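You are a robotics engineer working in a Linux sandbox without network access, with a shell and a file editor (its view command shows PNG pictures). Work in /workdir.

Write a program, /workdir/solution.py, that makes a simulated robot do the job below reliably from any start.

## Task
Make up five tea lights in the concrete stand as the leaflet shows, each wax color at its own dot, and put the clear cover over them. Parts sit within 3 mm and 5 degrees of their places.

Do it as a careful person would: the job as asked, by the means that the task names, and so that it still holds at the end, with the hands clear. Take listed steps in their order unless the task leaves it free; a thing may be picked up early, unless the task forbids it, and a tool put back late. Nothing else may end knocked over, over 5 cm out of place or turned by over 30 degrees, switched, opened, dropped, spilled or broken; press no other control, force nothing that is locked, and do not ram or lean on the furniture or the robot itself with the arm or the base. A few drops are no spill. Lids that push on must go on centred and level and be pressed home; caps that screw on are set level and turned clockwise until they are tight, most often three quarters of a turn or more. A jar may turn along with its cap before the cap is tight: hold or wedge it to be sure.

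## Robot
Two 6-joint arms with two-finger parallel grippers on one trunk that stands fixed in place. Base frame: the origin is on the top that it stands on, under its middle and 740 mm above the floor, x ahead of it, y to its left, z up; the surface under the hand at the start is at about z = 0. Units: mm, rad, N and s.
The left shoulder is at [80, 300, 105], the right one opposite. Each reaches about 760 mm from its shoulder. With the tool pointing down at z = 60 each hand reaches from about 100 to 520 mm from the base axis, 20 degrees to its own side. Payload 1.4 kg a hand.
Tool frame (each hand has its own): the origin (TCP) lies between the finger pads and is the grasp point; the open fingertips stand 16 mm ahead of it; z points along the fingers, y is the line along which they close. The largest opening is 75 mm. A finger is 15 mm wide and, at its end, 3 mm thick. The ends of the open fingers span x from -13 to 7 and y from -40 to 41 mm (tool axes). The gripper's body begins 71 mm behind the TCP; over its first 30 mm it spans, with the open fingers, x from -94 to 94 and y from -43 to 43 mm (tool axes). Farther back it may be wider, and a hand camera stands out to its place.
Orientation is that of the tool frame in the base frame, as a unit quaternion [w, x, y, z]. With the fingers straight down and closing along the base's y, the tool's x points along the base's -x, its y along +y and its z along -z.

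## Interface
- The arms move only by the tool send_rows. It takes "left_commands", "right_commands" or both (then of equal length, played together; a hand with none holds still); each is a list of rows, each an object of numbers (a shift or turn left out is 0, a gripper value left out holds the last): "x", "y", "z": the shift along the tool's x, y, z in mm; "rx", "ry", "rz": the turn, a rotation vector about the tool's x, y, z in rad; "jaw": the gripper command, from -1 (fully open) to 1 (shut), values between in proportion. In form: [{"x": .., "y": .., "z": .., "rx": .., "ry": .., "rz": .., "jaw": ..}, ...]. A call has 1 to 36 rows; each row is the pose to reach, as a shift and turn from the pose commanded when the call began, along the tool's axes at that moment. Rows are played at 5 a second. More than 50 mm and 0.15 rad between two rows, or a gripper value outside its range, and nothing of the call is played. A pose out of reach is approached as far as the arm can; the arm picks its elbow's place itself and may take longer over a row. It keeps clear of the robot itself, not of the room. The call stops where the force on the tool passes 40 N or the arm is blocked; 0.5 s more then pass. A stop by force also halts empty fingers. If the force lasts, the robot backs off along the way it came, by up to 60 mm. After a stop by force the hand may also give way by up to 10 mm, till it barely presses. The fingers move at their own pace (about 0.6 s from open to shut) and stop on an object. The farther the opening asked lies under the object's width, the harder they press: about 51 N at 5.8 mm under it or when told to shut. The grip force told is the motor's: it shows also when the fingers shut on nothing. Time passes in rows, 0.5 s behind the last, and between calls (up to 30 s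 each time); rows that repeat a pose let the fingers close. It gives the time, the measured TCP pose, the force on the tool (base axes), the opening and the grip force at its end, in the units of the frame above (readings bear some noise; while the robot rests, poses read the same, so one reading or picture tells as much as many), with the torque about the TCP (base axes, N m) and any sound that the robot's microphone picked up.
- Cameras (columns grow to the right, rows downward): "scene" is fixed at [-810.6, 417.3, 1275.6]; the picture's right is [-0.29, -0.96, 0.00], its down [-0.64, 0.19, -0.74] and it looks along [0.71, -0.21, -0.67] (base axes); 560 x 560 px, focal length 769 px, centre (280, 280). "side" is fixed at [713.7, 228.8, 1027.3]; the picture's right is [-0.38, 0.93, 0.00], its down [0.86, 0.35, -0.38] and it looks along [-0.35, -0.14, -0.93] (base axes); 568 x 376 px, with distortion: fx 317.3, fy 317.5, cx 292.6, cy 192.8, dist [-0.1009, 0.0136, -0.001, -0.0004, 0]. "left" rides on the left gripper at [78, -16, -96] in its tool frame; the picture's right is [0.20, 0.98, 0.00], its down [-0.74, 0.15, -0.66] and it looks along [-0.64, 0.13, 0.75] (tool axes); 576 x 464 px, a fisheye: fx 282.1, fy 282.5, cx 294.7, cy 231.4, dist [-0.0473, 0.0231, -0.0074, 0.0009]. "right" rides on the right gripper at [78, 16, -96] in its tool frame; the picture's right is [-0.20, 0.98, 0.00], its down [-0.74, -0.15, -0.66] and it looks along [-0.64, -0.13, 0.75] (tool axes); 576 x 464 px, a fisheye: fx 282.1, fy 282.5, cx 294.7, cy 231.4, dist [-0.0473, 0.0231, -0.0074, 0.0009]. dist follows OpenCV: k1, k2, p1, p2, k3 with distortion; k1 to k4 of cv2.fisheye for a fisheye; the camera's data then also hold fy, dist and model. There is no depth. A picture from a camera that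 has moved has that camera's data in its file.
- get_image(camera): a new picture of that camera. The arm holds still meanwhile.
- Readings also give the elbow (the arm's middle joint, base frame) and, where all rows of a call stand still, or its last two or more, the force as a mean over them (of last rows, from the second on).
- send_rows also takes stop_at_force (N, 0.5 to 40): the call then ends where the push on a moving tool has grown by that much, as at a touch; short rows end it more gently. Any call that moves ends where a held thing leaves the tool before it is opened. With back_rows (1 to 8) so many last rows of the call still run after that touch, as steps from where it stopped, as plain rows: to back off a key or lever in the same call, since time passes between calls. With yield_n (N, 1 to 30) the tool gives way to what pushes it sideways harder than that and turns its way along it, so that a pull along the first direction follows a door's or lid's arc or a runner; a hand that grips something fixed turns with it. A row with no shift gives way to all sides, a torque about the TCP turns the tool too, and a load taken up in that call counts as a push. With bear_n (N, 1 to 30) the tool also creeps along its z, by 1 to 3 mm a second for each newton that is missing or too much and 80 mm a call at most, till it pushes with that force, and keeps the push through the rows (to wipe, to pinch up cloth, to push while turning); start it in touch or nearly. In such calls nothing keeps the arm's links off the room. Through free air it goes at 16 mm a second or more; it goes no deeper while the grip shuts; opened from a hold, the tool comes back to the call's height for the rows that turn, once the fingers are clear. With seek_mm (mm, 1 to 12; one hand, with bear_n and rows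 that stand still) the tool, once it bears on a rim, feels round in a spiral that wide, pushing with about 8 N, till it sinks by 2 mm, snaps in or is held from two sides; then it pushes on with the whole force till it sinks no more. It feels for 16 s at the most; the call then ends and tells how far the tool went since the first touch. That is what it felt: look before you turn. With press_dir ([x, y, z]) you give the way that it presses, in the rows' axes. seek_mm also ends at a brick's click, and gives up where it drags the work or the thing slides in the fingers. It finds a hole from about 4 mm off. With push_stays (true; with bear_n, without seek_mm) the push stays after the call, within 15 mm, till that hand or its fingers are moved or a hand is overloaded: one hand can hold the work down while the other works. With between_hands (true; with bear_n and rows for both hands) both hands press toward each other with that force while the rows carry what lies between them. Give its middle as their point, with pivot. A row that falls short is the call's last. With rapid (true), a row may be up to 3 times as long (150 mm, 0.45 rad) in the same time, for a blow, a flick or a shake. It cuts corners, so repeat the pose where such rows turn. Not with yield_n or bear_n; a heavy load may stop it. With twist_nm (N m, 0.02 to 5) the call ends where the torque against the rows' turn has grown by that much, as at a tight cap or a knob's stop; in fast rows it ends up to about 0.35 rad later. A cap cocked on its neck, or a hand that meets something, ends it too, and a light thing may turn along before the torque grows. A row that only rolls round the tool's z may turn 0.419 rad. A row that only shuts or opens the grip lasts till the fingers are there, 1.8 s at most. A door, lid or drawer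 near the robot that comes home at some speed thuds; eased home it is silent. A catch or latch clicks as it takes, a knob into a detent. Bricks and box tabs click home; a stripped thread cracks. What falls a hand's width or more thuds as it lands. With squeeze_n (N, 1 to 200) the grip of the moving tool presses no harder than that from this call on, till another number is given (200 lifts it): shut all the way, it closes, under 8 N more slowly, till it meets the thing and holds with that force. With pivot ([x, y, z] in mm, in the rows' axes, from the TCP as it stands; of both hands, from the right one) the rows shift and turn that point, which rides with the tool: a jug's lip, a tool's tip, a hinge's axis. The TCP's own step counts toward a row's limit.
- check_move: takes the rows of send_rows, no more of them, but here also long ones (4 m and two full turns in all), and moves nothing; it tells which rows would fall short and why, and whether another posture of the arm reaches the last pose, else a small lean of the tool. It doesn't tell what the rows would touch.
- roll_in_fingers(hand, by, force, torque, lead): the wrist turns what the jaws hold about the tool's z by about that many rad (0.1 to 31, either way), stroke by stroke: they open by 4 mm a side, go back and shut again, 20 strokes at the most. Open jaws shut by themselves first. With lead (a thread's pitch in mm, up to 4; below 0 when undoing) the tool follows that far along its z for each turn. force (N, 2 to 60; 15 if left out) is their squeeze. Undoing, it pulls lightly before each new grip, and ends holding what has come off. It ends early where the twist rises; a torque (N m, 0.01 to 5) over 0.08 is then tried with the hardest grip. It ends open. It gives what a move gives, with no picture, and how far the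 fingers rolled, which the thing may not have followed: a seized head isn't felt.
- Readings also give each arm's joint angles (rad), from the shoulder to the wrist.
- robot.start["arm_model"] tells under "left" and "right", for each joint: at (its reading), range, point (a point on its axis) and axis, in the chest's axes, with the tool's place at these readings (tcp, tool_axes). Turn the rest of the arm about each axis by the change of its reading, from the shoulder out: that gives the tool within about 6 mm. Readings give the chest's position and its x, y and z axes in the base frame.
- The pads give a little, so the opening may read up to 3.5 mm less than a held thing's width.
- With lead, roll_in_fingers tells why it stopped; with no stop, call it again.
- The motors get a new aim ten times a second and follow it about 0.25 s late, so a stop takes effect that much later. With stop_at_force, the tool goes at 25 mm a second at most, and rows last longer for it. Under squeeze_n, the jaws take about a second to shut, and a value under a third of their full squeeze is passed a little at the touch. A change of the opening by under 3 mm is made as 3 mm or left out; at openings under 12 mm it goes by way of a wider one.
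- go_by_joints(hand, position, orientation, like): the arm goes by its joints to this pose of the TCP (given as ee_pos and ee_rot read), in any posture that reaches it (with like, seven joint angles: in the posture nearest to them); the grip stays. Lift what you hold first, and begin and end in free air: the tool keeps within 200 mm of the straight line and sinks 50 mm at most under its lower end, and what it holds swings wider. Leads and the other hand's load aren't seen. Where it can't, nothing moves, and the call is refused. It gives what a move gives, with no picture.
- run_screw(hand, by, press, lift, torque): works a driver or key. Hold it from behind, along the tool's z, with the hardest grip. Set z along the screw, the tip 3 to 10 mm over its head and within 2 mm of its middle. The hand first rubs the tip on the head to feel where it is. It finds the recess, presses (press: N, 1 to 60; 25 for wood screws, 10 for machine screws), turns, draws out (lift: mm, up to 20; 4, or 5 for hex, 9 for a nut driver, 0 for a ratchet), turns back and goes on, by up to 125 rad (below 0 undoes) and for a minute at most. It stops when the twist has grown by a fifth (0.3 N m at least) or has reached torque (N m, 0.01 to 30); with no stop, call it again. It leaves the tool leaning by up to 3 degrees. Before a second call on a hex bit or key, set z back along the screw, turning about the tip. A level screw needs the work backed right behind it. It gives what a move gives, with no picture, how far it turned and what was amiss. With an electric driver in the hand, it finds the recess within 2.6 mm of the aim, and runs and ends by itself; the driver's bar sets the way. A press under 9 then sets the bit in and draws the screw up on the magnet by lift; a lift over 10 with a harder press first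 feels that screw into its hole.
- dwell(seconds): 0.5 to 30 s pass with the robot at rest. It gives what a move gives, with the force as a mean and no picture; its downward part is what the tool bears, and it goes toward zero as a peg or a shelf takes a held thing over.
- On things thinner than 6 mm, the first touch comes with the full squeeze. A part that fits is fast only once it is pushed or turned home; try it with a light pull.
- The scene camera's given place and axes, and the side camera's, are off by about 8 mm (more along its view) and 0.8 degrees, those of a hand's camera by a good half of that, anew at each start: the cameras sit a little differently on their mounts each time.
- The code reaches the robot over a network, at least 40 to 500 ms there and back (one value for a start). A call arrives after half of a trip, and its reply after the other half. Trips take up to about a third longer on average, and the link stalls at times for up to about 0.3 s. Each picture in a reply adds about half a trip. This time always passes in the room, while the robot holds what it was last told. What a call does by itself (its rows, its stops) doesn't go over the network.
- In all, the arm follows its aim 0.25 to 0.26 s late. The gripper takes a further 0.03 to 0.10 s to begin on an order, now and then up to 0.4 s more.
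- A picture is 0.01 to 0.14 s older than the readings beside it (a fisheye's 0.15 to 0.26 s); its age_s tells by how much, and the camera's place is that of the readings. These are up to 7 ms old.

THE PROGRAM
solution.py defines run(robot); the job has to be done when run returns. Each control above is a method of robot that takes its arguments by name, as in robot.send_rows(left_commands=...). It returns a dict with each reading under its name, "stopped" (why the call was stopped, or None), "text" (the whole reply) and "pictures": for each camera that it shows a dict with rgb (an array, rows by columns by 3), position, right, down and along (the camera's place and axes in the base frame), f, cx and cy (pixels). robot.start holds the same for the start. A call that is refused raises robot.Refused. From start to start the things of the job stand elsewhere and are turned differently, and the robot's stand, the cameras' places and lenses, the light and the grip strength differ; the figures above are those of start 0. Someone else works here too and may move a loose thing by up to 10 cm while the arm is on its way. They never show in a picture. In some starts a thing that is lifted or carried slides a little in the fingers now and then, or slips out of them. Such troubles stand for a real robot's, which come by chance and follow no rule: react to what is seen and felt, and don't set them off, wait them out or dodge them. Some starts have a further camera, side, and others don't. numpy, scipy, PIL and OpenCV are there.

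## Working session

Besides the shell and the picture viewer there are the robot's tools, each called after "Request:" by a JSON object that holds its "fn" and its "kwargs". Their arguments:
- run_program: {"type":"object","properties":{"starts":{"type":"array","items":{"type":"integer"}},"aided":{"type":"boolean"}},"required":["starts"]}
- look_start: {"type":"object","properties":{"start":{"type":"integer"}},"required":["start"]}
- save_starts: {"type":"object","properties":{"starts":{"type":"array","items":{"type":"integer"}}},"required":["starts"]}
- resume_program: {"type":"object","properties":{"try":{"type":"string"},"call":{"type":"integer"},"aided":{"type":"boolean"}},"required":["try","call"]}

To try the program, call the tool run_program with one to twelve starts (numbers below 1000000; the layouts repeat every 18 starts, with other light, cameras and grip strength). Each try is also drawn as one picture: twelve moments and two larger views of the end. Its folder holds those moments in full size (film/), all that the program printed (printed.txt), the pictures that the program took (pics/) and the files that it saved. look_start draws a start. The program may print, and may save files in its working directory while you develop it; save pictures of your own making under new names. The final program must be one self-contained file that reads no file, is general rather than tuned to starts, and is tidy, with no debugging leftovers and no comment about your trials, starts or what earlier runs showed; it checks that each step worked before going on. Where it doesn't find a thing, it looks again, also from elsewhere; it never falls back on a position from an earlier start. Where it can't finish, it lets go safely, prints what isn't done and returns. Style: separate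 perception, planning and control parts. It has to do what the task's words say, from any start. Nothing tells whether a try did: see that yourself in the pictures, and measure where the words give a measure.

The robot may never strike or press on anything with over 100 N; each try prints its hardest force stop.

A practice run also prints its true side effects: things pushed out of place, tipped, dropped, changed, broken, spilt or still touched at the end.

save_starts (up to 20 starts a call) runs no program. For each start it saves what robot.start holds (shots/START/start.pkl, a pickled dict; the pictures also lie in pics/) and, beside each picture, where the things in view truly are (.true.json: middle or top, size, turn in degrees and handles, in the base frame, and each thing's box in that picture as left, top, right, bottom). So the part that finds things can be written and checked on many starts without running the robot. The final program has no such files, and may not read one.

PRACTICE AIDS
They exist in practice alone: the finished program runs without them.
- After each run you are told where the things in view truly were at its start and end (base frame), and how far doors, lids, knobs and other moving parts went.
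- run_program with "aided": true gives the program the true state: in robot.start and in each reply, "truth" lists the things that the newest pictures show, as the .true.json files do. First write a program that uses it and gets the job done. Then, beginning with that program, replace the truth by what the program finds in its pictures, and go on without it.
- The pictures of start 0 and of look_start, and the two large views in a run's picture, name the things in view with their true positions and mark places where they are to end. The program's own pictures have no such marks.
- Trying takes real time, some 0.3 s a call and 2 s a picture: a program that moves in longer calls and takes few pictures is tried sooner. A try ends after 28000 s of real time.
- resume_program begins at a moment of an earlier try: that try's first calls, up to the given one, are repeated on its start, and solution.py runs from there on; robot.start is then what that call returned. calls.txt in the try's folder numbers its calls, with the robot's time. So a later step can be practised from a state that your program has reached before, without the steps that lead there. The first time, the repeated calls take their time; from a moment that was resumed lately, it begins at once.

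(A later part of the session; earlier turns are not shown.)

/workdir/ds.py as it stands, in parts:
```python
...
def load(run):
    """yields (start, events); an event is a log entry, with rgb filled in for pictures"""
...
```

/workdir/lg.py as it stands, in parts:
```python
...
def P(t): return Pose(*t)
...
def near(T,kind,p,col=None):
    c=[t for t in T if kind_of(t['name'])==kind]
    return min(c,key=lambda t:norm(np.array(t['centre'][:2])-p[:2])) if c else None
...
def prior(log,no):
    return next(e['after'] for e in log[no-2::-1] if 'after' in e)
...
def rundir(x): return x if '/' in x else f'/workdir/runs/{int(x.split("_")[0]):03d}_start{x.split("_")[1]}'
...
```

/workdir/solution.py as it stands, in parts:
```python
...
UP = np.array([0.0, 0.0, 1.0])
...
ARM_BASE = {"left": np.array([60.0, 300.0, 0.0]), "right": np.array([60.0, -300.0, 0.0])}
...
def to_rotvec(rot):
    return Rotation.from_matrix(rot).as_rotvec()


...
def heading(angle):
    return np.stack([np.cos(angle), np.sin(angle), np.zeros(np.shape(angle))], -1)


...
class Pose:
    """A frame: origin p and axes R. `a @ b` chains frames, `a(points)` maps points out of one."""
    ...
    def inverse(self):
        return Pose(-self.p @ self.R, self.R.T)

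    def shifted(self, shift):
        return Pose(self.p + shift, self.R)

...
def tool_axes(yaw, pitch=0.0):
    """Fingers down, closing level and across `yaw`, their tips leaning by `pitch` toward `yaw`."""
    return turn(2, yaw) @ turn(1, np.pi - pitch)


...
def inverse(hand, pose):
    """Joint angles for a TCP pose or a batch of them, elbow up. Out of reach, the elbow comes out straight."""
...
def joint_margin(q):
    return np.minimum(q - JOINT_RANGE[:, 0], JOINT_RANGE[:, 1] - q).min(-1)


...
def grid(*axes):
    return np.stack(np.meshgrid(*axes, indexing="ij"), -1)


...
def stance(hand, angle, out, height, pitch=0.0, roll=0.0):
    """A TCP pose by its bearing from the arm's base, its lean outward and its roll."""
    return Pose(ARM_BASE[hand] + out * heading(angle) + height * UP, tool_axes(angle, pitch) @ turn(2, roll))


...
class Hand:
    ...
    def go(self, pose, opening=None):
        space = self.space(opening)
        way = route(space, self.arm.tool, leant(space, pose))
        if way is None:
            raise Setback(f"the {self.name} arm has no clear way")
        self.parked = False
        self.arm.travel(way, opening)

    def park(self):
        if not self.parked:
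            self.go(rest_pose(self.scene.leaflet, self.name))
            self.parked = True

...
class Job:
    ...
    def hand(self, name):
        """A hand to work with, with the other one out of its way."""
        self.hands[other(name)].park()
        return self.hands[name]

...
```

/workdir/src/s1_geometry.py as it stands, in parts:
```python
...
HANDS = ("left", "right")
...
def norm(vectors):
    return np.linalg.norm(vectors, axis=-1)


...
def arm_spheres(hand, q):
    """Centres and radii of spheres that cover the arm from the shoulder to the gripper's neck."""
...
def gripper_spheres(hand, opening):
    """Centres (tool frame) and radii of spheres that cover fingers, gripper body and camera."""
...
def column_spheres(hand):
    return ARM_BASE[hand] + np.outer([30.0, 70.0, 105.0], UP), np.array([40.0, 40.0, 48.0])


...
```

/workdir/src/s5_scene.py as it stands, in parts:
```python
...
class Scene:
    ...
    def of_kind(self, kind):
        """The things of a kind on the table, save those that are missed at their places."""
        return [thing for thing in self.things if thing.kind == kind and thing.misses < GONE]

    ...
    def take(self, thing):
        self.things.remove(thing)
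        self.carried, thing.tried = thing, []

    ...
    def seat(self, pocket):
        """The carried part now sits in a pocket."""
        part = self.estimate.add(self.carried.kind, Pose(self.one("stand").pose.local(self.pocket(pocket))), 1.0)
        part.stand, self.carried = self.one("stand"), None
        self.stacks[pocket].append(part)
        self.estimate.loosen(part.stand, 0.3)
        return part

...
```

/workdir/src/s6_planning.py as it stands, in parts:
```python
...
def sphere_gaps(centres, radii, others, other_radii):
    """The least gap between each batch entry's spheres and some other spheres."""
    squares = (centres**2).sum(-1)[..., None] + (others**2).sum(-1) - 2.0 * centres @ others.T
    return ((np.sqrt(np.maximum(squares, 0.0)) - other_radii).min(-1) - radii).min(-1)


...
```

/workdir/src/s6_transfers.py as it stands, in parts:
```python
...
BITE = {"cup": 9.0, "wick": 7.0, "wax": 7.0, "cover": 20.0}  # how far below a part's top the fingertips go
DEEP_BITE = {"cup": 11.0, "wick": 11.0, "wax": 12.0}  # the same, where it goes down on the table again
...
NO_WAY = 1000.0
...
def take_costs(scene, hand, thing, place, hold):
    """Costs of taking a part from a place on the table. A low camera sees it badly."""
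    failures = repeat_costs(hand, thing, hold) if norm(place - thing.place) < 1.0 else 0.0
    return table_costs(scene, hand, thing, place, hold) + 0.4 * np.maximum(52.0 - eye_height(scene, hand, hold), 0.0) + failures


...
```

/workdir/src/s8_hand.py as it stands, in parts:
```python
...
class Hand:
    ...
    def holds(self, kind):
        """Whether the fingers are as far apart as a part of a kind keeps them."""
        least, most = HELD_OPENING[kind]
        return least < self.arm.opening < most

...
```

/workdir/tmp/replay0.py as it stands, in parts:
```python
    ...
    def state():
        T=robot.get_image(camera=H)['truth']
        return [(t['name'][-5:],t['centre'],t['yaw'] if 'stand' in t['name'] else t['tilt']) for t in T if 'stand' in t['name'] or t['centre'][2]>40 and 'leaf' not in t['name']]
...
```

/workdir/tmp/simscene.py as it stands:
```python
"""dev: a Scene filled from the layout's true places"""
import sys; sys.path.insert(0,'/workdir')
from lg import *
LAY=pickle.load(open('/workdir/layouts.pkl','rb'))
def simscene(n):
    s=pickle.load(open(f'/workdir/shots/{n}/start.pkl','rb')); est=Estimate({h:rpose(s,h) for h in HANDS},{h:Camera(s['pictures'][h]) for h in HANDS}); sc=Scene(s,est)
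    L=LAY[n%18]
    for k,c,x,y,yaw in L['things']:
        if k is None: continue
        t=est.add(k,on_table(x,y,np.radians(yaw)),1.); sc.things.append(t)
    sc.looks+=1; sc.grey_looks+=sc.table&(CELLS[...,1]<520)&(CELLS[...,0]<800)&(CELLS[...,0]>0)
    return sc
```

```bash
cd /workdir && cat src/s4_estimate.py
```

```text
from s3_find import *  # dev
# ======================================================================================
# Perception, part 4: where the hands and the things truly are
# ======================================================================================

# An arm's errors, in this order: joint offsets, sag per N m of weight, play of the base joint, shift and
# tilt of the arm's footing, the camera's seat on the gripper, and joint errors that pass as the arm moves on.
OFFSET, SAG, PLAY, FOOTING, SEAT, PASSING = (slice(*ends) for ends in itertools.pairwise((0, 6, 10, 11, 16, 22, 28)))
DEGREE = np.pi / 180
USUAL_ERRORS = DEGREE * np.r_[0.0, 0.35, -0.55, 0.0, 0.0, 0.0, 0.04, 0.15, 0.63, 0.7, 0.12, 0.0, 0.0, 0.0, 0.0, -1.0, [0.0] * 12]
ERROR_SPREAD = np.r_[DEGREE * np.r_[0.6, 0.5, 0.6, 2.0, 2.0, 2.6, 0.05, 0.08, 0.16, 0.4, 0.04],
                     9.0, 3.5, 3.0, [0.25 * DEGREE] * 2, [4.5] * 3, [0.35 * DEGREE] * 3,
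                     DEGREE * np.r_[0.08, 0.03, 0.03, 0.11, 0.07, 0.06]]


@dataclass(eq=False)
class Thing:
    """A part of the job. Its x, y and yaw are kept by the estimate, counted from the stand if it sits in that."""
    kind: str
    state: np.ndarray
    estimate: object = field(repr=False)
    stand: object = None
    votes: np.ndarray = field(default_factory=lambda: np.zeros(len(HUES)))  # for each wax colour
    hits: float = 0.0  # how well it has been seen; a look from 200 mm counts one
    misses: int = 0  # how many of the latest looks lacked it
    tried: list = field(default_factory=list)  # hands and holds that failed to take it from its place

    @property
    def states(self):
        return np.r_[self.state, self.stand.state] if self.stand else self.state

    @property
    def faint(self):
        """Whether its edges are too easily mistaken to tell of anything but its own place."""
        return self.kind == "cover" or (self.kind == "wick" and self.stand is not None)

    @property
    def lift(self):
        return SEAT_HEIGHT[self.kind] * UP if self.stand else 0.0 * UP

    @property
    def pose(self):
        own = on_table(*self.estimate.mean[self.state]).shifted(self.lift)
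        return self.stand.pose @ own if self.stand else own

    @property
    def place(self):
        return self.pose.p


class Estimate:
    """Extended Kalman filter over both arms' errors and the places of things, fed by hand cameras."""

    def __init__(self, readings, cameras):
        self.mean = np.tile(USUAL_ERRORS, 2)
        self.covariance = np.diag(np.tile(ERROR_SPREAD, 2) ** 2)
        self.errors = {hand: np.arange(len(USUAL_ERRORS)) + k * len(USUAL_ERRORS) for k, hand in enumerate(HANDS)}
        self.lenses = cameras
        self.mounts = {hand: readings[hand].inverse() @ cameras[hand].pose for hand in HANDS}
        self.q = {hand: inverse(hand, readings[hand]) for hand in HANDS}
        self.slack = dict.fromkeys(HANDS, 0.0)

    def follow(self, hand, reading):
        """Takes a new reading of the TCP."""
        q = inverse(hand, reading)
        self.recall(hand, q, np.clip(self.slack[hand] + (q[0] - self.q[hand][0]) / USUAL_ERRORS[PLAY][0], -1.0, 1.0))

    def recall(self, hand, q, slack):
        """Puts the arm in a posture; what was known of the passing errors fades with the change."""
        change = q - self.q[hand]
        self.q[hand], self.slack[hand] = q, slack
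        self._fade(hand, np.exp(-np.abs(change) / 0.05 - norm(change) / 0.5))

    def shake(self, hand, sideways):
        """Allows for the joints having been shaken, which leaves the base joint in the middle of its play."""
        self.slack[hand] *= not sideways
        self._fade(hand, np.full(6, 0.85) if sideways else np.array([0.99, 0.85, 0.85, 0.85, 0.99, 0.99]))

    def _fade(self, hand, kept):
        passing = self.errors[hand][PASSING]
        self.mean[passing] *= kept
        self.covariance[passing] *= kept[:, None]
        self.covariance[:, passing] *= kept
        self.covariance[passing, passing] += (1 - kept**2) * ERROR_SPREAD[PASSING] ** 2

    def _joint_errors(self, hand, q, slack, errors):
        total = errors[..., OFFSET] + errors[..., PASSING] + np.zeros_like(q)
        total[..., 1:5] += errors[..., SAG] * gravity_torques(hand, q)
        total[..., :1] -= errors[..., PLAY] * slack
        return total

    @staticmethod
    def _footing(hand, errors):
        """The pose that takes the arm from where it is said to stand to where it does."""
        shift, tilt = errors[..., FOOTING][..., :3], errors[..., FOOTING][..., 3:]
        axes = turn(0, tilt[..., 0]) @ turn(1, tilt[..., 1])
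        return Pose(shift + ARM_BASE[hand] - axes @ ARM_BASE[hand], axes)

    def joints(self, hand):
        q = self.q[hand]
        return q + self._joint_errors(hand, q, self.slack[hand], self.mean[self.errors[hand]])

    def tool(self, hand):
        return self._footing(hand, self.mean[self.errors[hand]]) @ forward(hand, self.joints(hand))

    def seat(self, hand):
        """The camera's pose in the tool frame."""
        return self.mounts[hand].nudged(self.mean[self.errors[hand][SEAT]])

    def camera(self, hand):
        return self.lenses[hand].at(self.tool(hand) @ self.seat(hand))

    def angles_for(self, hand, pose):
        """What the joints will read when the TCP is truly at the pose, or at each of a batch of poses."""
        errors = self.mean[self.errors[hand]]
        footing = self._footing(hand, errors)
        q = wanted = inverse(hand, Pose(footing.local(pose.p), footing.R.T @ pose.R))
        for _ in range(2):
            q = wanted - self._joint_errors(hand, q, 0.0, errors)
        return q

    def reading_for(self, hand, pose):
        return forward(hand, self.angles_for(hand, pose))

    def add(self, kind, pose, spread=40.0):
        size = len(self.mean)
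        self.mean = np.r_[self.mean, pose.p[:2], pose.yaw]
        self.covariance = np.pad(self.covariance, (0, 3))
        thing = Thing(kind, np.arange(size, size + 3), self)
        self.loosen(thing, spread)
        return thing

    def loosen(self, thing, spread, pose=None):
        """Allows for a thing having moved, to about `pose` if that is given."""
        if pose is not None:
            self.mean[thing.state] = *pose.p[:2], pose.yaw
        self.covariance[thing.state, thing.state] += np.array([spread, spread, spread / 150.0]) ** 2

    def _pixels(self, hand, points, states):
        """Pixels of points for a batch of states: the arm's errors, then the thing's states if they are its points."""
        errors, places = states[:, :len(USUAL_ERRORS)], states[:, len(USUAL_ERRORS):]
        if places.size:
            q = self.q[hand]
            origins, axes = link_frames(hand, q + self._joint_errors(hand, q, self.slack[hand], errors))
            for place in np.split(places, places.shape[1] // 3, 1):
                points = points @ turn(2, place[:, 2]).transpose(0, 2, 1) + place[:, None] * [1, 1, 0]
            footing = self._footing(hand, errors)
            points = ((points - footing.p[:, None]) @ footing.R - origins[-1][:, None]) @ axes[-1]
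        mount, seats = self.mounts[hand], errors[:, SEAT]
        local = (points - mount.p - seats[:, None, :3]) @ (Rotation.from_rotvec(seats[:, 3:]).as_matrix() @ mount.R)
        return self.lenses[hand].pixels(local)

    def doubt(self, hand, thing):
        """By how many pixels a thing may be off the place where the camera expects it (one deviation)."""
        used = np.r_[self.errors[hand], thing.states]
        pixels = self._pixels(hand, thing.lift[None], self.mean[used] + 1e-5 * np.eye(len(used) + 1, len(used), -1))
        slopes = (pixels[1:, 0] - pixels[0, 0]) / 1e-5
        return np.sqrt(np.linalg.eigvalsh(slopes.T @ self.covariance[np.ix_(used, used)] @ slopes)[-1])

    def sight(self, hand, thing, found, blur=0.3, gate=4.5):
        """Takes in the edges of a thing (None: the hand's own fingers) unless they are over `gate` deviations off.

        Each group of edges may be off as a whole by `blur` pixels. Returns whether they were taken in.
        """
        used, points = self.errors[hand], found.outline.points
        if thing is not None:
            used, points = np.r_[used, thing.states], points + thing.lift
        together = found.outline.group[:, None] == found.outline.group
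        noise = 0.4**2 * np.eye(len(points)) + blur**2 * together * (1.0 + found.normals @ found.normals.T)
        state = prior = self.mean[used]
        for _ in range(3):
            pixels = self._pixels(hand, points, state + 1e-5 * np.eye(len(used) + 1, len(used), -1))
            misses = ((found.pixels - pixels) * found.normals).sum(-1)
            slopes = (misses[0] - misses[1:]).T / 1e-5
            surprise = misses[0] - slopes @ (prior - state)
            shared = self.covariance[:, used] @ slopes.T
            gain = np.linalg.solve(slopes @ shared[used] + noise, np.c_[shared.T, surprise]).T
            gain, pull = gain[:-1], gain[-1]
            state = prior + gain[used] @ surprise
        if pull @ slopes @ shared[used] @ pull > gate**2:
            return False
        moved = np.ones(len(self.mean), bool)
        if thing is not None and thing.faint:
            moved = np.isin(np.arange(len(self.mean)), thing.state)
        self.mean += moved * (gain @ surprise)
        self.covariance -= (moved | moved[:, None]) * (gain @ shared.T)
        self.covariance = (self.covariance + self.covariance.T) / 2
        return True
```

```bash
cd /workdir && sed -n 1,60p src/s1_geometry.py && cat lg.py | head -60
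```

```text
"""Make up five tea lights in the concrete stand and put the clear cover over them.

The parts go in as the leaflet shows: cups, wicks, wax blanks, cover. The file has five parts:
geometry, perception, planning, control and the job. Units are mm, rad, N and s. Places are in
the base frame, with the table top at z = 0.
"""
import itertools
from collections import Counter
from contextlib import suppress
from dataclasses import dataclass, field
from functools import cache, cached_property

import cv2
import numpy as np
from scipy.ndimage import gaussian_filter1d
from scipy.optimize import linear_sum_assignment
from scipy.spatial.transform import Rotation

# ======================================================================================
# Geometry: sizes, frames, arm kinematics and cameras
# ======================================================================================

HANDS = ("left", "right")
UP = np.array([0.0, 0.0, 1.0])

RADIUS = {"cup": 20.0, "wick": 7.0, "wax": 17.5}
HEIGHT = {"cup": 22.0, "wick": 31.0, "wax": 20.0, "stand": 18.0, "cover": 42.0}
OUTLINE = np.array([126.0, 29.0])  # half length and width of the stand's foot and of the cover
BLOCK = np.array([123.3, 26.4])  # the same of the raised block that the cover goes over
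LEDGE = 8.0  # height of the ledge that the cover rests on
FLOOR = 10.0  # height of the pockets' floors
SEAT_HEIGHT = {"cup": FLOOR, "wick": 12.0, "wax": 13.0, "cover": LEDGE}  # where each part's foot comes to rest
POCKETS = 48.0 * np.arange(-2, 3)
POCKET_RADIUS = 20.8
DOT_RADIUS = 10.5
LEAFLET_WIDTH = 420.0
LEAFLET = np.array([[0.0, -96.5, 0.0], [0.0, 55.0, 265.0], [0.0, 96.5, 0.0]])  # side view: foot, top, rear
POLE = np.array([[0.0, 0.0, 60.0], [-150.0, 0.0, 520.0], [-110.0, 0.0, 640.0]])  # the mast between the arms
HUES = {"pink": 346.0, "yellow": 46.0, "green": 108.0, "blue": 211.0, "purple": 271.0}

ARM_BASE = {"left": np.array([60.0, 300.0, 0.0]), "right": np.array([60.0, -300.0, 0.0])}
UPPER_ARM = 264.0
FOREARM = np.array([-60.0, 0.0, 245.0])
WRIST = 74.0
WRIST_TO_TCP = np.array([44.0, 0.0, 166.3])
JOINT_RANGE = np.array([[-2.3, 2.3], [-1.45, 2.0], [0.27, 2.95], [-1.5, 1.5], [-1.4, 1.4], [-2.0, 2.0]])
FULL_OPENING = 75.0
FINGERTIP = 16.0
# A finger's outline in the tool frame, y counted outward from its pad: back edge, tip, front edge.
FINGER = np.array([[-71.8, 3.5, -56.8], [-7.5, -0.2, 14.7], [3.4, 0.3, 16.2], [4.9, 2.6, 16.7],
                   [5.0, 7.5, -11.2], [4.5, 23.9, -49.2], [0.6, 27.4, -57.7]])


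def turn(axis, angle):
    """Rotation about coordinate axis 0, 1 or 2; the angle may be an array."""
    angle = np.asarray(angle, float)
    rot = np.zeros(angle.shape + (3, 3))
    i, j = (axis + 1) % 3, (axis + 2) % 3
    rot[..., axis, axis] = 1.0
    rot[..., i, i] = rot[..., j, j] = np.cos(angle)
"""lg.py run [first last] : prints the log of a dev run ; lg.py run -p no... : pictures with beliefs"""
from ds import *
from s9_job import *
def P(t): return Pose(*t)
def short(tag): return '/'.join(t for t in tag.split('/') if t not in ('play','shoot','<lambda>','fill','bring','find_all','stage','advance','fetch','deliver','move','travel','look','push','persist','line_up'))
def near(T,kind,p,col=None):
    c=[t for t in T if kind_of(t['name'])==kind]
    return min(c,key=lambda t:norm(np.array(t['centre'][:2])-p[:2])) if c else None
def show(run,a=0,b=10**9,only=None):
    s,log=load(run)
    for e in log[max(a-1,0):b]:
        r=e['reply']; B=e.get('after')
        if only and only not in e['tag']: continue
        if e['name']=='send_rows':
            h='left' if 'left_commands' in e['args'] else 'right'; rows=e['args'][h+'_commands']; T=P(B['tool'][h])
            print(e['no'],h[0],short(e['tag']),len(rows),np.array([rows[-1][k] for k in 'xyz']).round(1),'tcp',T.p.round(1),f"p{np.degrees(np.arccos(-T.R[2,2])):.0f} op {r[h+'_opening']} g {r[h+'_gripper_force']}",'F',r[h+'_wrist_force'],r['stopped'] or '')
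        else: print(e['no'],'   PIC' if e['name']=='get_image' else e['name'],short(e['tag']))
def prior(log,no):
    return next(e['after'] for e in log[no-2::-1] if 'after' in e)
def view_of(log,no,after=True):
    e=log[no-1]; (h,p),=e['reply']['pictures'].items(); B=e['after'] if after else prior(log,no)
    v=View(rgb(p),Camera(p).at(P(B['cam'][h]))); v.hide_gripper(P(B['tool'][h]),B['opening'][h]); return h,v,B
def pic(log,no,sc=1.,box=None,marks=True):
    h,v,B=view_of(log,no); im=cv2.resize(v.raw[...,::-1],None,fx=sc,fy=sc,interpolation=cv2.INTER_CUBIC); eye=v.camera.pose.p
    items=[(k,on_table(*x),(0,0,255) if m else (0,255,0)) for k,c,x,hi,m in B['things']]
    items+=[(k,P(T),(0,0,255) if m else (255,255,0)) for k,T,x,hi,m in B.get('seated',[]) if k!='wick']
    if B['load']: items.append((B['load'][0],v.camera.pose@P(B['load'][1]),(0,255,255)))
    for k,T,col in items if marks else []:
        o=stand_outline(T.local(eye),B['filled']) if k=='stand' else lines(np.roll(rectangle(OUTLINE,42),1,0),rectangle(OUTLINE,42),0,4.) if k=='cover' else part_outline(k,T.local(eye))
        pts=T(o.points); pts=pts[v.camera.pose.local(pts)[:,2]>0]
        for q in v.camera.project(pts): cv2.circle(im,tuple(np.round((q+.5)*sc-.5).astype(int)),0 if sc<2 else 1,col,-1)
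    if box: im=im[int(box[1]*sc):int(box[3]*sc),int(box[0]*sc):int(box[2]*sc)].copy()
    cv2.putText(im,f"{no} {short(log[no-1]['tag'])}",(3,14),0,.45,(0,255,255)); return im
def sheet(ims,cols,out='/workdir/tmp/m.png'):
    ims=list(ims)
    while len(ims)%cols: ims.append(ims[0]*0)
    cv2.imwrite(out,np.vstack([np.hstack(ims[i:i+cols]) for i in range(0,len(ims),cols)]))
def rundir(x): return x if '/' in x else f'/workdir/runs/{int(x.split("_")[0]):03d}_start{x.split("_")[1]}'
if __name__=='__main__':
    a=sys.argv[1:]; run=rundir(a[0])
    if len(a)>1 and a[1] in('-p','-z','-Z'):
        s,log=load(run); z=a[1]; nos=[int(n) for n in a[2:]]
        sheet([pic(log,n,*{'-p':(1.,None),'-z':(1.6,(120,70,480,330)),'-Z':(3.,(210,130,390,290))}[z]) for n in nos],min(3,len(nos)))
    elif len(a)>1 and not a[1].isdigit(): show(run,only=a[1])
    else: show(run,*map(int,a[1:]))
def moves(run):
    """true moves of things between the pictures that show them"""
    s,log=load(run); known=[]
    for no,r in [(0,s)]+[(e['no'],e['reply']) for e in log]:
        for t in r.get('truth',[]):
            k=kind_of(t['name']); c=np.array(t['centre'])
            if not k: continue
            if not any(n==t['name'] and norm(c-p)<2.5 for n,p in known):
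                known.append((t['name'],c))
                if c[2]<HEIGHT[k]/2+1.5 and no: yield no,t
```

```bash
cd /workdir/tmp && cat > n1.py <<'E'
from simscene import *
s,log=load(rundir('27_139'))
B=prior(log,392)
for t in B['things']: print(t[0],t[1],t[2].round(1),round(t[3],1),t[4])
for h in HANDS:
    e=next(e for e in log[391::-1] if e['name']=='send_rows')
    print(h,P(B['tool'][h]).p.round(1),e['reply'][h+'_ee_pos'])
print(s['chest position'] if 'chest position' in s else [k for k in s])
sc=simscene(13)
for kind in ('cup','wick'):
    for k,th in enumerate(list(sc.of_kind(kind))): sc.take(th); sc.seat(k)
th=min(sc.of_kind('wax'),key=lambda t:norm(t.place-[160,288,0])); print(th.place)
for x in (170,165,160,155,150,145,140):
    sc.estimate.mean[th.state[0]]=x
    out=[]
    for h in HANDS:
        for bite in (BITE,DEEP_BITE):
            hold=holds('wax',h,bite['wax']); c=take_costs(sc,h,th,th.place,hold); out.append((h[0],int((c<NO_WAY).sum()),round(c.min(),1)))
    print(x,out)
E
python3 n1.py
```

```text
stand None [339.3 207.5   1.6] 117.9 0
wax blue [153.6 293.   -0.1] 20.2 0
cover None [459.1  45.3   1.6] 10.4 0
left [144.1 151.7 109.9] [142.0, 145.1, 112.0]
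right [ 185.8 -456.4  170.1] [180.5, -460.7, 172.0]
[0.0, -0.1, 105.1]
[160. 288.   0.]
170 [('l', 58, np.float64(0.2)), ('l', 56, np.float64(0.3)), ('r', 2, np.float64(7.9)), ('r', 1, np.float64(10.5))]
165 [('l', 37, np.float64(0.6)), ('l', 35, np.float64(0.7)), ('r', 1, np.float64(9.5)), ('r', 1, np.float64(11.7))]
160 [('l', 17, np.float64(1.0)), ('l', 16, np.float64(1.1)), ('r', 0, np.float64(1000.0)), ('r', 0, np.float64(1000.0))]
155 [('l', 6, np.float64(1.3)), ('l', 2, np.float64(1.4)), ('r', 0, np.float64(1000.0)), ('r', 0, np.float64(1000.0))]
150 [('l', 0, np.float64(1000.0)), ('l', 0, np.float64(1000.0)), ('r', 0, np.float64(1000.0)), ('r', 0, np.float64(1000.0))]
145 [('l', 0, np.float64(1000.0)), ('l', 0, np.float64(1000.0)), ('r', 0, np.float64(1000.0)), ('r', 0, np.float64(1000.0))]
140 [('l', 0, np.float64(1000.0)), ('l', 0, np.float64(1000.0)), ('r', 0, np.float64(1000.0)), ('r', 0, np.float64(1000.0))]
```

```bash
cd /workdir && grep -ln check_move exp/*.py tmp/*.py | head; cat build.py; cat exp/mini.py | head -40
```

```text
exp/e10.py
exp/rec.py
"""build.py [extra files] : concatenates src modules (and experiment files) into solution.py"""
import sys, glob, re
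args = sys.argv[1:]
out = 'solution.py'
if args and args[0] == '-o': out = args[1]; args = args[2:]
if args and args[0] == '--only': files = args[1:]
else: files = sorted(glob.glob('src/s*.py')) + args
parts = []
for f in files:
    text = ''.join(l for l in open(f) if not (l.rstrip().endswith('# dev') and (l.startswith('from s') or not args)))
    parts.append(text.strip('\n') + '\n')
open(out, 'w').write('\n\n'.join(parts))
print(out, sum(p.count('\n') for p in parts), 'lines')
import pickle
class Mini:
    def __init__(s, robot, hand, off, sag):
        s.robot, s.hand, s.off, s.sag = robot, hand, np.radians(off), np.radians(sag)
        s.bias = np.zeros(6); s.r = robot.start; s.log = []; s.pics = []; s.truth = []
        s.aim = s.reading.shifted([0, 0, 10]); q = Rotation.from_matrix(s.aim.R).as_quat()
        s.r = robot.go_by_joints(hand=hand, position=s.aim.p.tolist(), orientation=[float(q[3]), *map(float, q[:3])])
    @property
    def reading(s):
        q = s.r[s.hand + '_ee_rot']; return Pose(s.r[s.hand + '_ee_pos'], Rotation.from_quat([*q[1:], q[0]]).as_matrix())
    def err(s, q): return s.off + np.r_[0, s.sag * gravity_torques(s.hand, q), 0]
    @property
    def tool(s):
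        q = inverse(s.hand, s.reading); return forward(s.hand, q + s.err(q))
    def toread(s, T):
        q = inverse(s.hand, T); return forward(s.hand, q - s.err(q - s.err(q)))
    def play(s, aims, jaw=None, **k):
        for i in range(0, len(aims), 36):
            rows = []
            for a in aims[i:i + 36]:
                d = s.aim.inverse() @ a; row = dict(zip(('x', 'y', 'z', 'rx', 'ry', 'rz'), map(float, np.r_[d.p, to_rotvec(d.R)])))
                if jaw is not None: row['jaw'] = jaw
                rows.append(row)
            s.r = s.robot.send_rows(**{s.hand + '_commands': rows}, **k); s.aim = a
            s.log.append((a.p, a.R, k, jaw, {n: v for n, v in s.r.items() if n.startswith(s.hand) or n in ('stopped', 'clock')}))
            if s.r['stopped']: s.aim = s.reading; break
        return s.r
    def go(s, T, step=30, opening=None, **k):
        a = s.toread(T).nudged(s.bias); d = s.aim.step_to(a); n = int(max(norm(d[:3]) / step, norm(d[3:]) / .12)) + 1
        return s.play([s.aim.nudged(d * (i + 1) / n) for i in range(n)] + [a], None if opening is None else 1 - opening / 37.5, **k)
    def settle(s, T, tol=.35, n=6):
        a = s.toread(T)
        for i in range(n):
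            d = s.reading.step_to(a)
            if norm(d[:3]) < tol and norm(d[3:]) < .006: break
            s.play([s.aim.nudged(d * np.array([.8] * 3 + [.5] * 3))] * 2)
        s.bias = s.reading.step_to(s.aim)
        return i
    def rel(s, v, step=5, **k):
        n = int(norm(np.array(v, float)) / step) + 1
```

```bash
cd /workdir && cat > exp/near.py <<'E'
import pickle
def run(robot):
    job = Job(robot); hand = job.hands['left']; sc = job.scene
    job.hands['right'].park()
    hand.go(stance('left', 0.0, 230.0, 110.0), 50.0)
    out = []; rng = np.random.default_rng(0); shown = 0
    for r in (60., 70., 80., 90., 100.):
        pitch, yaw = grid(np.radians(np.arange(-36., 20., 6.)), np.radians(np.arange(-120., 121., 15.))).reshape(-1, 2).T
        H = Pose(ARM_BASE['left'] + r * heading(0.0) + 28.0 * UP + 0 * pitch[:, None], tool_axes(yaw, pitch))
        ok = np.flatnonzero(joint_margin(inverse('left', H)) > 0.02)
        for i in rng.permutation(ok)[:45]:
            rows = []
            for T in (H[i].shifted([120., 0, 40.]), H[i].shifted([40., 0, 10.]), H[i]):
                d = hand.arm.aim.inverse() @ T
                rows.append(dict(zip(("x", "y", "z", "rx", "ry", "rz"), np.r_[d.p, to_rotvec(d.R)].tolist())))
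            try: rep = robot.check_move(left_commands=rows)
            except robot.Refused as e: rep = {'text': 'refused ' + str(e)}
            out.append((r, pitch[i], yaw[i], H[i].p, H[i].R, {k: v for k, v in rep.items() if k != 'pictures'}))
    pickle.dump(out, open('near.pkl', 'wb')); print(len(out))
E
python3 build.py exp/near.py
```

```text
solution.py 2456 lines
```

Request:
{"fn": "run_program", "kwargs": {"starts": [0], "aided": true}}

```text
start 0: the program ran to its end; ended at 52 s after 227 calls; force stops 0; side effects: none; picture: runs/028_start0/film.png
truly, at the start (base frame, mm): concrete tea light stand middle [416.0, -29.0, 9.0], turned -176.0 degrees; tea light cup middle [484.0, 194.0, 11.0], turned 19.0 degrees; tea light cup middle [533.0, 105.0, 11.0], turned 51.0 degrees; tea light cup middle [781.0, -65.0, 11.0], turned 97.0 degrees; tea light cup middle [633.0, 84.0, 11.0], turned 179.0 degrees; tea light cup middle [679.0, -112.0, 11.0], turned 9.0 degrees; tea light wick middle [657.0, -168.0, 16.0], turned 82.0 degrees; tea light wick middle [561.0, 50.0, 16.0], turned -109.0 degrees; tea light wick middle [446.0, -216.0, 16.0], turned 177.0 degrees; tea light wick middle [297.0, 192.0, 16.0], turned -134.0 degrees; tea light wick middle [252.0, 81.0, 16.0], turned 179.0 degrees; pink wax blank middle [393.0, 169.0, 10.0], turned 161.0 degrees; yellow wax blank middle [18.0, -115.0, 10.0], turned -44.0 degrees; green wax blank middle [349.0, 57.0, 10.0], turned -177.0 degrees; blue wax blank middle [437.0, 92.0, 10.0], turned 167.0 degrees; purple wax blank middle [183.0, 36.0, 10.0], turned 155.0 degrees
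truly, at the end (base frame, mm): concrete tea light stand middle [416.0, -29.0, 9.0], turned -176.0 degrees; tea light cup middle [484.0, 194.0, 11.0], turned 19.0 degrees; tea light cup middle [533.0, 105.0, 11.0], turned 51.0 degrees; tea light cup middle [781.0, -65.0, 11.0], turned 97.0 degrees; tea light cup middle [633.0, 84.0, 11.0], turned 179.0 degrees; tea light cup middle [679.0, -112.0, 11.0], turned 9.0 degrees; tea light wick middle [657.0, -168.0, 16.0], turned 82.0 degrees; tea light wick middle [561.0, 50.0, 16.0], turned -109.0 degrees; tea light wick middle [446.0, -216.0, 16.0], turned 177.0 degrees; tea light wick middle [297.0, 192.0, 16.0], turned -134.0 degrees; tea light wick middle [252.0, 81.0, 16.0], turned 179.0 degrees; pink wax blank middle [393.0, 169.0, 10.0], turned 161.0 degrees; yellow wax blank middle [18.0, -115.0, 10.0], turned -44.0 degrees; green wax blank middle [349.0, 57.0, 10.0], turned -177.0 degrees; blue wax blank middle [437.0, 92.0, 10.0], turned 167.0 degrees; purple wax blank middle [183.0, 36.0, 10.0], turned 155.0 degrees
225
```

```bash
cd /workdir && python3 build.py exp/dev.py && cd tmp && cat > n2.py <<'E'
from simscene import *
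out=pickle.load(open('/workdir/runs/028_start0/near.pkl','rb'))
print(out[0][5]); 
import re
print(Counter(re.sub(r'[\d.-]+','#',o[5]['text'])[:200] for o in out).most_common(6))
E
python3 n2.py
```

```text
solution.py 2472 lines
{'stopped': None, 'text': "left hand would fall short: row 2, 3 (row 2: the arm would meet the robot's body; short by 25.0 mm and 0.0 rad; no clear posture reaches the last pose from here)", 'left hand would fall short': "row 2, 3 (row 2: the arm would meet the robot's body; short by 25.0 mm and 0.0 rad; no clear posture reaches the last pose from here)", 'truth': [{'name': 'concrete tea light stand', 'centre': [416.0, -29.0, 9.0], 'size': [252.0, 58.0, 18.0], 'yaw': -176.0, 'tilt': 0, 'foot_top_z': [0.0, 18.0]}, {'name': 'tea light cup', 'centre': [484.0, 194.0, 11.0], 'size': [41.0, 41.0, 22.0], 'yaw': 19.0, 'tilt': 0, 'foot_top_z': [0.0, 22.0]}, {'name': 'tea light cup', 'centre': [533.0, 105.0, 11.0], 'size': [41.0, 41.0, 22.0], 'yaw': 51.0, 'tilt': 0, 'foot_top_z': [0.0, 22.0]}, {'name': 'tea light cup', 'centre': [781.0, -65.0, 11.0], 'size': [41.0, 41.0, 22.0], 'yaw': 97.0, 'tilt': 0, 'foot_top_z': [0.0, 22.0]}, {'name': 'tea light cup', 'centre': [633.0, 84.0, 11.0], 'size': [41.0, 41.0, 22.0], 'yaw': 179.0, 'tilt': 0, 'foot_top_z': [0.0, 22.0]}, {'name': 'tea light cup', 'centre': [679.0, -112.0, 11.0], 'size': [41.0, 41.0, 22.0], 'yaw': 9.0, 'tilt': 0, 'foot_top_z': [0.0, 22.0]}, {'name': 'tea light wick', 'centre': [657.0, -168.0, 16.0], 'size': [14.0, 14.0, 31.0], 'yaw': 82.0, 'tilt': 0, 'foot_top_z': [0.0, 31.0]}, {'name': 'tea light wick', 'centre': [561.0, 50.0, 16.0], 'size': [14.0, 14.0, 31.0], 'yaw': -109.0, 'tilt': 0, 'foot_top_z': [0.0, 31.0]}, {'name': 'tea light wick', 'centre': [446.0, -216.0, 16.0], 'size': [14.0, 14.0,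 31.0], 'yaw': 177.0, 'tilt': 0, 'foot_top_z': [0.0, 31.0]}, {'name': 'tea light wick', 'centre': [297.0, 192.0, 16.0], 'size': [14.0, 14.0, 31.0], 'yaw': -134.0, 'tilt': 0, 'foot_top_z': [0.0, 31.0]}, {'name': 'tea light wick', 'centre': [252.0, 81.0, 16.0], 'size': [14.0, 14.0, 31.0], 'yaw': 179.0, 'tilt': 0, 'foot_top_z': [0.0, 31.0]}, {'name': 'pink wax blank', 'centre': [393.0, 169.0, 10.0], 'size': [36.0, 36.0, 20.0], 'yaw': 161.0, 'tilt': 0, 'foot_top_z': [0.0, 20.0]}, {'name': 'yellow wax blank', 'centre': [18.0, -115.0, 10.0], 'size': [36.0, 36.0, 20.0], 'yaw': -44.0, 'tilt': 0, 'foot_top_z': [0.0, 20.0]}, {'name': 'green wax blank', 'centre': [349.0, 57.0, 10.0], 'size': [36.0, 36.0, 20.0], 'yaw': -177.0, 'tilt': 0, 'foot_top_z': [0.0, 20.0]}, {'name': 'blue wax blank', 'centre': [437.0, 92.0, 10.0], 'size': [36.0, 36.0, 20.0], 'yaw': 167.0, 'tilt': 0, 'foot_top_z': [0.0, 20.0]}, {'name': 'purple wax blank', 'centre': [183.0, 36.0, 10.0], 'size': [36.0, 36.0, 20.0], 'yaw': 155.0, 'tilt': 0, 'foot_top_z': [0.0, 20.0]}]}
[("left hand would fall short: row #, # (row #: the arm would meet the robot's body; short by # mm and # rad; no clear posture reaches the last pose from here)", 85), ("left hand would fall short: row # (row #: the arm would meet the robot's body; short by # mm and # rad; no clear posture reaches the last pose from here; it does with the tool turned by [#, #, #] rad ", 76), ("left hand would fall short: row # (row #: the arm would meet the robot's body; short by # mm and # rad; no clear posture reaches the last pose from here)", 25), ('every row is in reach', 22), ("left hand would fall short: row #, # (row #: the arm would meet the robot's body; short by # mm and # rad; no clear posture reaches the last pose from here; it does with the tool turned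 by [#, #, #] r", 15), ('left hand would fall short: row #, # (row #: joint # at its end (# is at the shoulder); short by # mm and # rad; no clear posture reaches the last pose from here; it does with the tool turned by [#, #', 1)]
```

```bash
cd /workdir/tmp && cat > n2.py <<'E'
from simscene import *
import re
out=pickle.load(open('/workdir/runs/028_start0/near.pkl','rb'))
gc,gr=gripper_spheres('left',50.)
rows=[]
for r,pitch,yaw,p,R,rep in out:
    T=Pose(p,R); q=inverse('left',T); arm,ar=arm_spheres('left',q); g=T(gc)
    c,ra=np.vstack([arm,g]),np.r_[ar,gr]
    own_arm=(norm(g[:,None]-arm[None,:8])-ar[:8]-gr[:,None]).min()
    col=sphere_gaps(c[11:],ra[11:],*column_spheres('left')); foot=sphere_gaps(g,gr,ARM_BASE['left'][None],np.array([62.]))
    ok='every row' in rep['text']; m=re.findall(r'short by ([\d.]+) mm',rep['text'])
    rows.append((r,np.degrees(pitch),np.degrees(yaw),own_arm,col,foot,ok,float(m[0]) if m else 0,np.degrees(q[5])))
rows=np.array(rows); its=np.minimum(rows[:,3],rows[:,4:6].min(1)-8)
np.set_printoptions(suppress=True,linewidth=150)
o=np.argsort(-its)
for i in o[:50]: print(rows[i].round(0).astype(int),round(its[i]))
print('other ok',rows[o[50:]][rows[o[50:],6]>0].round(0))
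E
python3 n2.py
```

```text
[100 -36  15  12  45  24   0   5  -5] 12
[100 -24  30  12  31  19   1   0 -13] 11
[100   6  45  41  17  19   0   7 -36] 9
[100 -12  45  28  30  16   1   0 -25] 8
[100   0 -60  26  14  14   0  13  43] 6
[100 -30  15   5  35  25   1   0  -6] 5
[100 -24  60  38  32  11   1   0 -27] 3
[100 -24 -60   6  22  11   1   0  27] 3
[ 90 -18  30   4  16  11   1   0 -14] 3
[100 -12  75  43  13  10   0  12 -42] 2
[100 -18 -75  25  17  10   0   5  38] 2
[100 -36 -60   5  31  10   1   0  21] 2
[100 -24 -90  32  10  10   0   9  40] 2
[100 -36  75  43  28  10   1   0 -26] 2
[100 -30  90  42  14  10   0   6 -36] 2
[100  -6  75  41  10  11   0  16 -48] 2
[100 -36 -90  19  17  10   0   4  31] 2
[ 90 -12  30   4   9  12   1   0 -16] 1
[100 -36 -30  -1  36  18   1   0  10] -1
[100   0 -75  39   6  11   0  18  54] -2
[100  12  60  38   6  15   0  22 -55] -2
[ 90 -30  15  -2  27  15   1   0  -6] -2
[ 90 -18  45  19  27   5   1   0 -21] -3
[ 90 -24  45  18  26   5   1   0 -19] -3
[100 -18  15  -5  12  27   1   0  -7] -5
[100   6  75  38   3  11   0  22 -61] -5
[ 90  -6  30   6   3  13   1   0 -18] -5
[ 80 -12  30  -1   3   3   1   0 -15] -5
[ 100  -30 -105   34    2    2    0   21   41] -6
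[100  18  90  34   1  11   0  20 -96] -7
[ 90 -24 -60  -1  14   1   0  12  25] -7
[100   0 -90  36   1  11   0  17  66] -7
[ 90 -30  60  29  22   1   1   0 -22] -7
[100 -24 105  33   1   3   0  21 -47] -7
[ 90 -24  15  -7  16  16   0   5  -6] -7
[ 90 -36 -60  -3  21   1   0  10  19] -7
[100  12 -90  36   1  11   0  20  85] -7
[ 90 -24 -90  24   2   0   0  20  37] -8
[ 90 -24  90  35   2   0   0  21 -37] -8
[ 90 -36  75  35  19   0   1   0 -24] -8
[100   6 -90  36   0  11   0  18  75] -8
[100   6  90  36   0  11   0  20 -75] -8
[ 90 -24  75  42  14   0   0  12 -31] -8
[ 90 -24 -75  11  14   0   0  12  31] -8
[ 90 -36 -15  -8  30  15   0   3   5] -8
[ 100    0 -105   34    0    9    0   28   79] -8
[ 90 -36 -45  -8  24   3   0  10  15] -8
[ 90 -36 -90  11   9   0   0  15  29] -8
[ 90 -36  90  40   9   0   0  13 -29] -8
[100  18 -75  35   0  12   0  23  80] -8
other ok [[ 80. -24.  45.  11.  16.  -5.   1.   0. -17.]
 [ 80. -30.  45.  11.  15.  -6.   1.   0. -15.]
 [ 80. -36.  45.  12.  14.  -6.   1.   0. -14.]
 [ 70. -36.  30.  -3.  10. -10.   1.   0.  -8.]]
```

```bash
cd /workdir && cat > exp/near.py <<'E'
import pickle
def run(robot):
    job = Job(robot); hand = job.hands['left']; sc = job.scene
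    job.hands['right'].park()
    hand.go(stance('left', 0.0, 230.0, 110.0), 50.0)
    out = []; rng = np.random.default_rng(1); gc, gr = gripper_spheres('left', 50.)
    while len(out) < 1300:
        r, z = rng.uniform(60, 170), rng.choice([rng.uniform(24, 45), rng.uniform(24, 130)])
        pitch, yaw = np.radians(rng.uniform(-42, 35)), np.radians(rng.uniform(-125, 125))
        T = Pose(ARM_BASE['left'] + r * heading(0.0) + z * UP, tool_axes(yaw, pitch)); q = inverse('left', T)
        if joint_margin(q) < 0.02: continue
        arm, ar = arm_spheres('left', q); g = T(gc); c, ra = np.vstack([arm, g]), np.r_[ar, gr]
        own = (norm(g[:, None] - arm[None, :8]) - ar[:8] - gr[:, None]).min()
        col = sphere_gaps(c[11:], ra[11:], *column_spheres('left')); foot = sphere_gaps(g, gr, ARM_BASE['left'][None], np.array([62.]))
        its = min(own, col - 12, foot - 3)
        if not -22 < its < 22: continue
        rows = []
        for W in (T.shifted([70., 0, 0.]), T):
            d = hand.arm.aim.inverse() @ W
            rows.append(dict(zip(("x", "y", "z", "rx", "ry", "rz"), np.r_[d.p, to_rotvec(d.R)].tolist())))
        try: rep = robot.check_move(left_commands=rows)
        except robot.Refused as e: rep = {'text': 'refused ' + str(e)}
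        out.append((r, pitch, yaw, T.p, T.R, {'text': rep['text']}))
    pickle.dump(out, open('near.pkl', 'wb')); print(len(out))
E
python3 build.py exp/near.py; python3 lg.py 27_143 298 312
```

```text
solution.py 2461 lines
298    PIC put_in/sight
299 l leave/release/grip 2 [0. 0. 0.] tcp [399.5 260.1  51.9] p4 op 13.4 g 0.0 F [-0.9, 0.3, 0.2] 
300 l leave/withdraw 5 [  1.   -0.2 -16.6] tcp [399.6 260.   65.4] p4 op 13.4 g 0.1 F [0.2, 0.7, -0.7] 
301    PIC leave/sees_seated
302 l hand/park/go 20 [247.4 163.  -92.8] tcp [186.2 458.  169.5] p7 op 13.4 g 0.1 F [2.1, 0.2, 0.4] 
303 r pick/approach/go 31 [ 93.2 190.1  98.3] tcp [ 50.2 -77.9  61.1] p42 op 20.0 g 0.1 F [0.1, -0.6, 1.3] 
304    PIC pick/approach/sight
305 r pick/approach/glide 13 [ 5.5 -0.  13.5] tcp [ 46.7 -74.1  47. ] p42 op 20.0 g 0.0 F [-0.2, 0.9, 0.1] 
306    PIC pick/approach/sight
307 r pick/approach/glide 13 [ 5.3 -0.7 14.2] tcp [ 47.2 -70.1  40.2] p42 op 20.0 g 0.1 F [-0.1, -0.4, 0.3] 
308 l recover/grip 2 [0. 0. 0.] tcp [186.1 458.  169.5] p7 op 13.4 g 0.0 F [1.7, 0.7, 0.5] 
309 r recover/grip 2 [0. 0. 0.] tcp [ 47.2 -70.1  40.1] p42 op 20.0 g 0.0 F [0.6, -0.4, 1.6] 
310 r recover/withdraw 6 [-12.1  -1.8 -30.1] tcp [ 51.8 -79.4  66.8] p41 op 20.0 g 0.1 F [-1.6, 1.8, -2.0] 
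311 r pick/approach/go 13 [ 1.8 -5.   3.9] tcp [ 57.  -74.2  66.4] p41 op 20.0 g 0.1 F [0.2, 0.5, 1.2] 
312    PIC pick/approach/sight
```

Request:
{"fn": "resume_program", "kwargs": {"try": "028_start0", "call": 1, "aided": true}}

```text
start 0: the program crashed; ended at 6 s after 0 calls; force stops 0; side effects: none; picture: runs/029_start0/film.png
truly, at the start (base frame, mm): concrete tea light stand middle [416.0, -29.0, 9.0], turned -176.0 degrees; tea light cup middle [484.0, 194.0, 11.0], turned 19.0 degrees; tea light cup middle [533.0, 105.0, 11.0], turned 51.0 degrees; tea light cup middle [781.0, -65.0, 11.0], turned 97.0 degrees; tea light cup middle [633.0, 84.0, 11.0], turned 179.0 degrees; tea light cup middle [679.0, -112.0, 11.0], turned 9.0 degrees; tea light wick middle [657.0, -168.0, 16.0], turned 82.0 degrees; tea light wick middle [561.0, 50.0, 16.0], turned -109.0 degrees; tea light wick middle [446.0, -216.0, 16.0], turned 177.0 degrees; tea light wick middle [297.0, 192.0, 16.0], turned -134.0 degrees; tea light wick middle [252.0, 81.0, 16.0], turned 179.0 degrees; pink wax blank middle [393.0, 169.0, 10.0], turned 161.0 degrees; yellow wax blank middle [18.0, -115.0, 10.0], turned -44.0 degrees; green wax blank middle [349.0, 57.0, 10.0], turned -177.0 degrees; blue wax blank middle [437.0, 92.0, 10.0], turned 167.0 degrees; purple wax blank middle [183.0, 36.0, 10.0], turned 155.0 degrees
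truly, at the end (base frame, mm): concrete tea light stand middle [416.0, -29.0, 9.0], turned -176.0 degrees; tea light cup middle [484.0, 194.0, 11.0], turned 19.0 degrees; tea light cup middle [533.0, 105.0, 11.0], turned 51.0 degrees; tea light cup middle [781.0, -65.0, 11.0], turned 97.0 degrees; tea light cup middle [633.0, 84.0, 11.0], turned 179.0 degrees; tea light cup middle [679.0, -112.0, 11.0], turned 9.0 degrees; tea light wick middle [657.0, -168.0, 16.0], turned 82.0 degrees; tea light wick middle [561.0, 50.0, 16.0], turned -109.0 degrees; tea light wick middle [446.0, -216.0, 16.0], turned 177.0 degrees; tea light wick middle [297.0, 192.0, 16.0], turned -134.0 degrees; tea light wick middle [252.0, 81.0, 16.0], turned 179.0 degrees; pink wax blank middle [393.0, 169.0, 10.0], turned 161.0 degrees; yellow wax blank middle [18.0, -115.0, 10.0], turned -44.0 degrees; green wax blank middle [349.0, 57.0, 10.0], turned -177.0 degrees; blue wax blank middle [437.0, 92.0, 10.0], turned 167.0 degrees; purple wax blank middle [183.0, 36.0, 10.0], turned 155.0 degrees
Traceback (most recent call last):
  File "solution.py", line 2464, in run
    job = Job(robot); hand = job.hands['left']; sc = job.scene
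  File "solution.py", line 2331, in __init__
    {hand: Camera(start["pictures"][hand]) for hand in HANDS})
                  ~~~~~~~~~~~~~~~~~^^^^^^
KeyError: 'left'
```

Request:
{"fn": "run_program", "kwargs": {"starts": [0], "aided": true}}

```text
start 0: the program ran to its end; ended at 260 s after 1302 calls; force stops 0; side effects: none; picture: runs/030_start0/film.png
truly, at the start (base frame, mm): concrete tea light stand middle [416.0, -29.0, 9.0], turned -176.0 degrees; tea light cup middle [484.0, 194.0, 11.0], turned 19.0 degrees; tea light cup middle [533.0, 105.0, 11.0], turned 51.0 degrees; tea light cup middle [781.0, -65.0, 11.0], turned 97.0 degrees; tea light cup middle [633.0, 84.0, 11.0], turned 179.0 degrees; tea light cup middle [679.0, -112.0, 11.0], turned 9.0 degrees; tea light wick middle [657.0, -168.0, 16.0], turned 82.0 degrees; tea light wick middle [561.0, 50.0, 16.0], turned -109.0 degrees; tea light wick middle [446.0, -216.0, 16.0], turned 177.0 degrees; tea light wick middle [297.0, 192.0, 16.0], turned -134.0 degrees; tea light wick middle [252.0, 81.0, 16.0], turned 179.0 degrees; pink wax blank middle [393.0, 169.0, 10.0], turned 161.0 degrees; yellow wax blank middle [18.0, -115.0, 10.0], turned -44.0 degrees; green wax blank middle [349.0, 57.0, 10.0], turned -177.0 degrees; blue wax blank middle [437.0, 92.0, 10.0], turned 167.0 degrees; purple wax blank middle [183.0, 36.0, 10.0], turned 155.0 degrees
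truly, at the end (base frame, mm): concrete tea light stand middle [416.0, -29.0, 9.0], turned -176.0 degrees; tea light cup middle [484.0, 194.0, 11.0], turned 19.0 degrees; tea light cup middle [533.0, 105.0, 11.0], turned 51.0 degrees; tea light cup middle [781.0, -65.0, 11.0], turned 97.0 degrees; tea light cup middle [633.0, 84.0, 11.0], turned 179.0 degrees; tea light cup middle [679.0, -112.0, 11.0], turned 9.0 degrees; tea light wick middle [657.0, -168.0, 16.0], turned 82.0 degrees; tea light wick middle [561.0, 50.0, 16.0], turned -109.0 degrees; tea light wick middle [446.0, -216.0, 16.0], turned 177.0 degrees; tea light wick middle [297.0, 192.0, 16.0], turned -134.0 degrees; tea light wick middle [252.0, 81.0, 16.0], turned 179.0 degrees; pink wax blank middle [393.0, 169.0, 10.0], turned 161.0 degrees; yellow wax blank middle [18.0, -115.0, 10.0], turned -44.0 degrees; green wax blank middle [349.0, 57.0, 10.0], turned -177.0 degrees; blue wax blank middle [437.0, 92.0, 10.0], turned 167.0 degrees; purple wax blank middle [183.0, 36.0, 10.0], turned 155.0 degrees
1300
```

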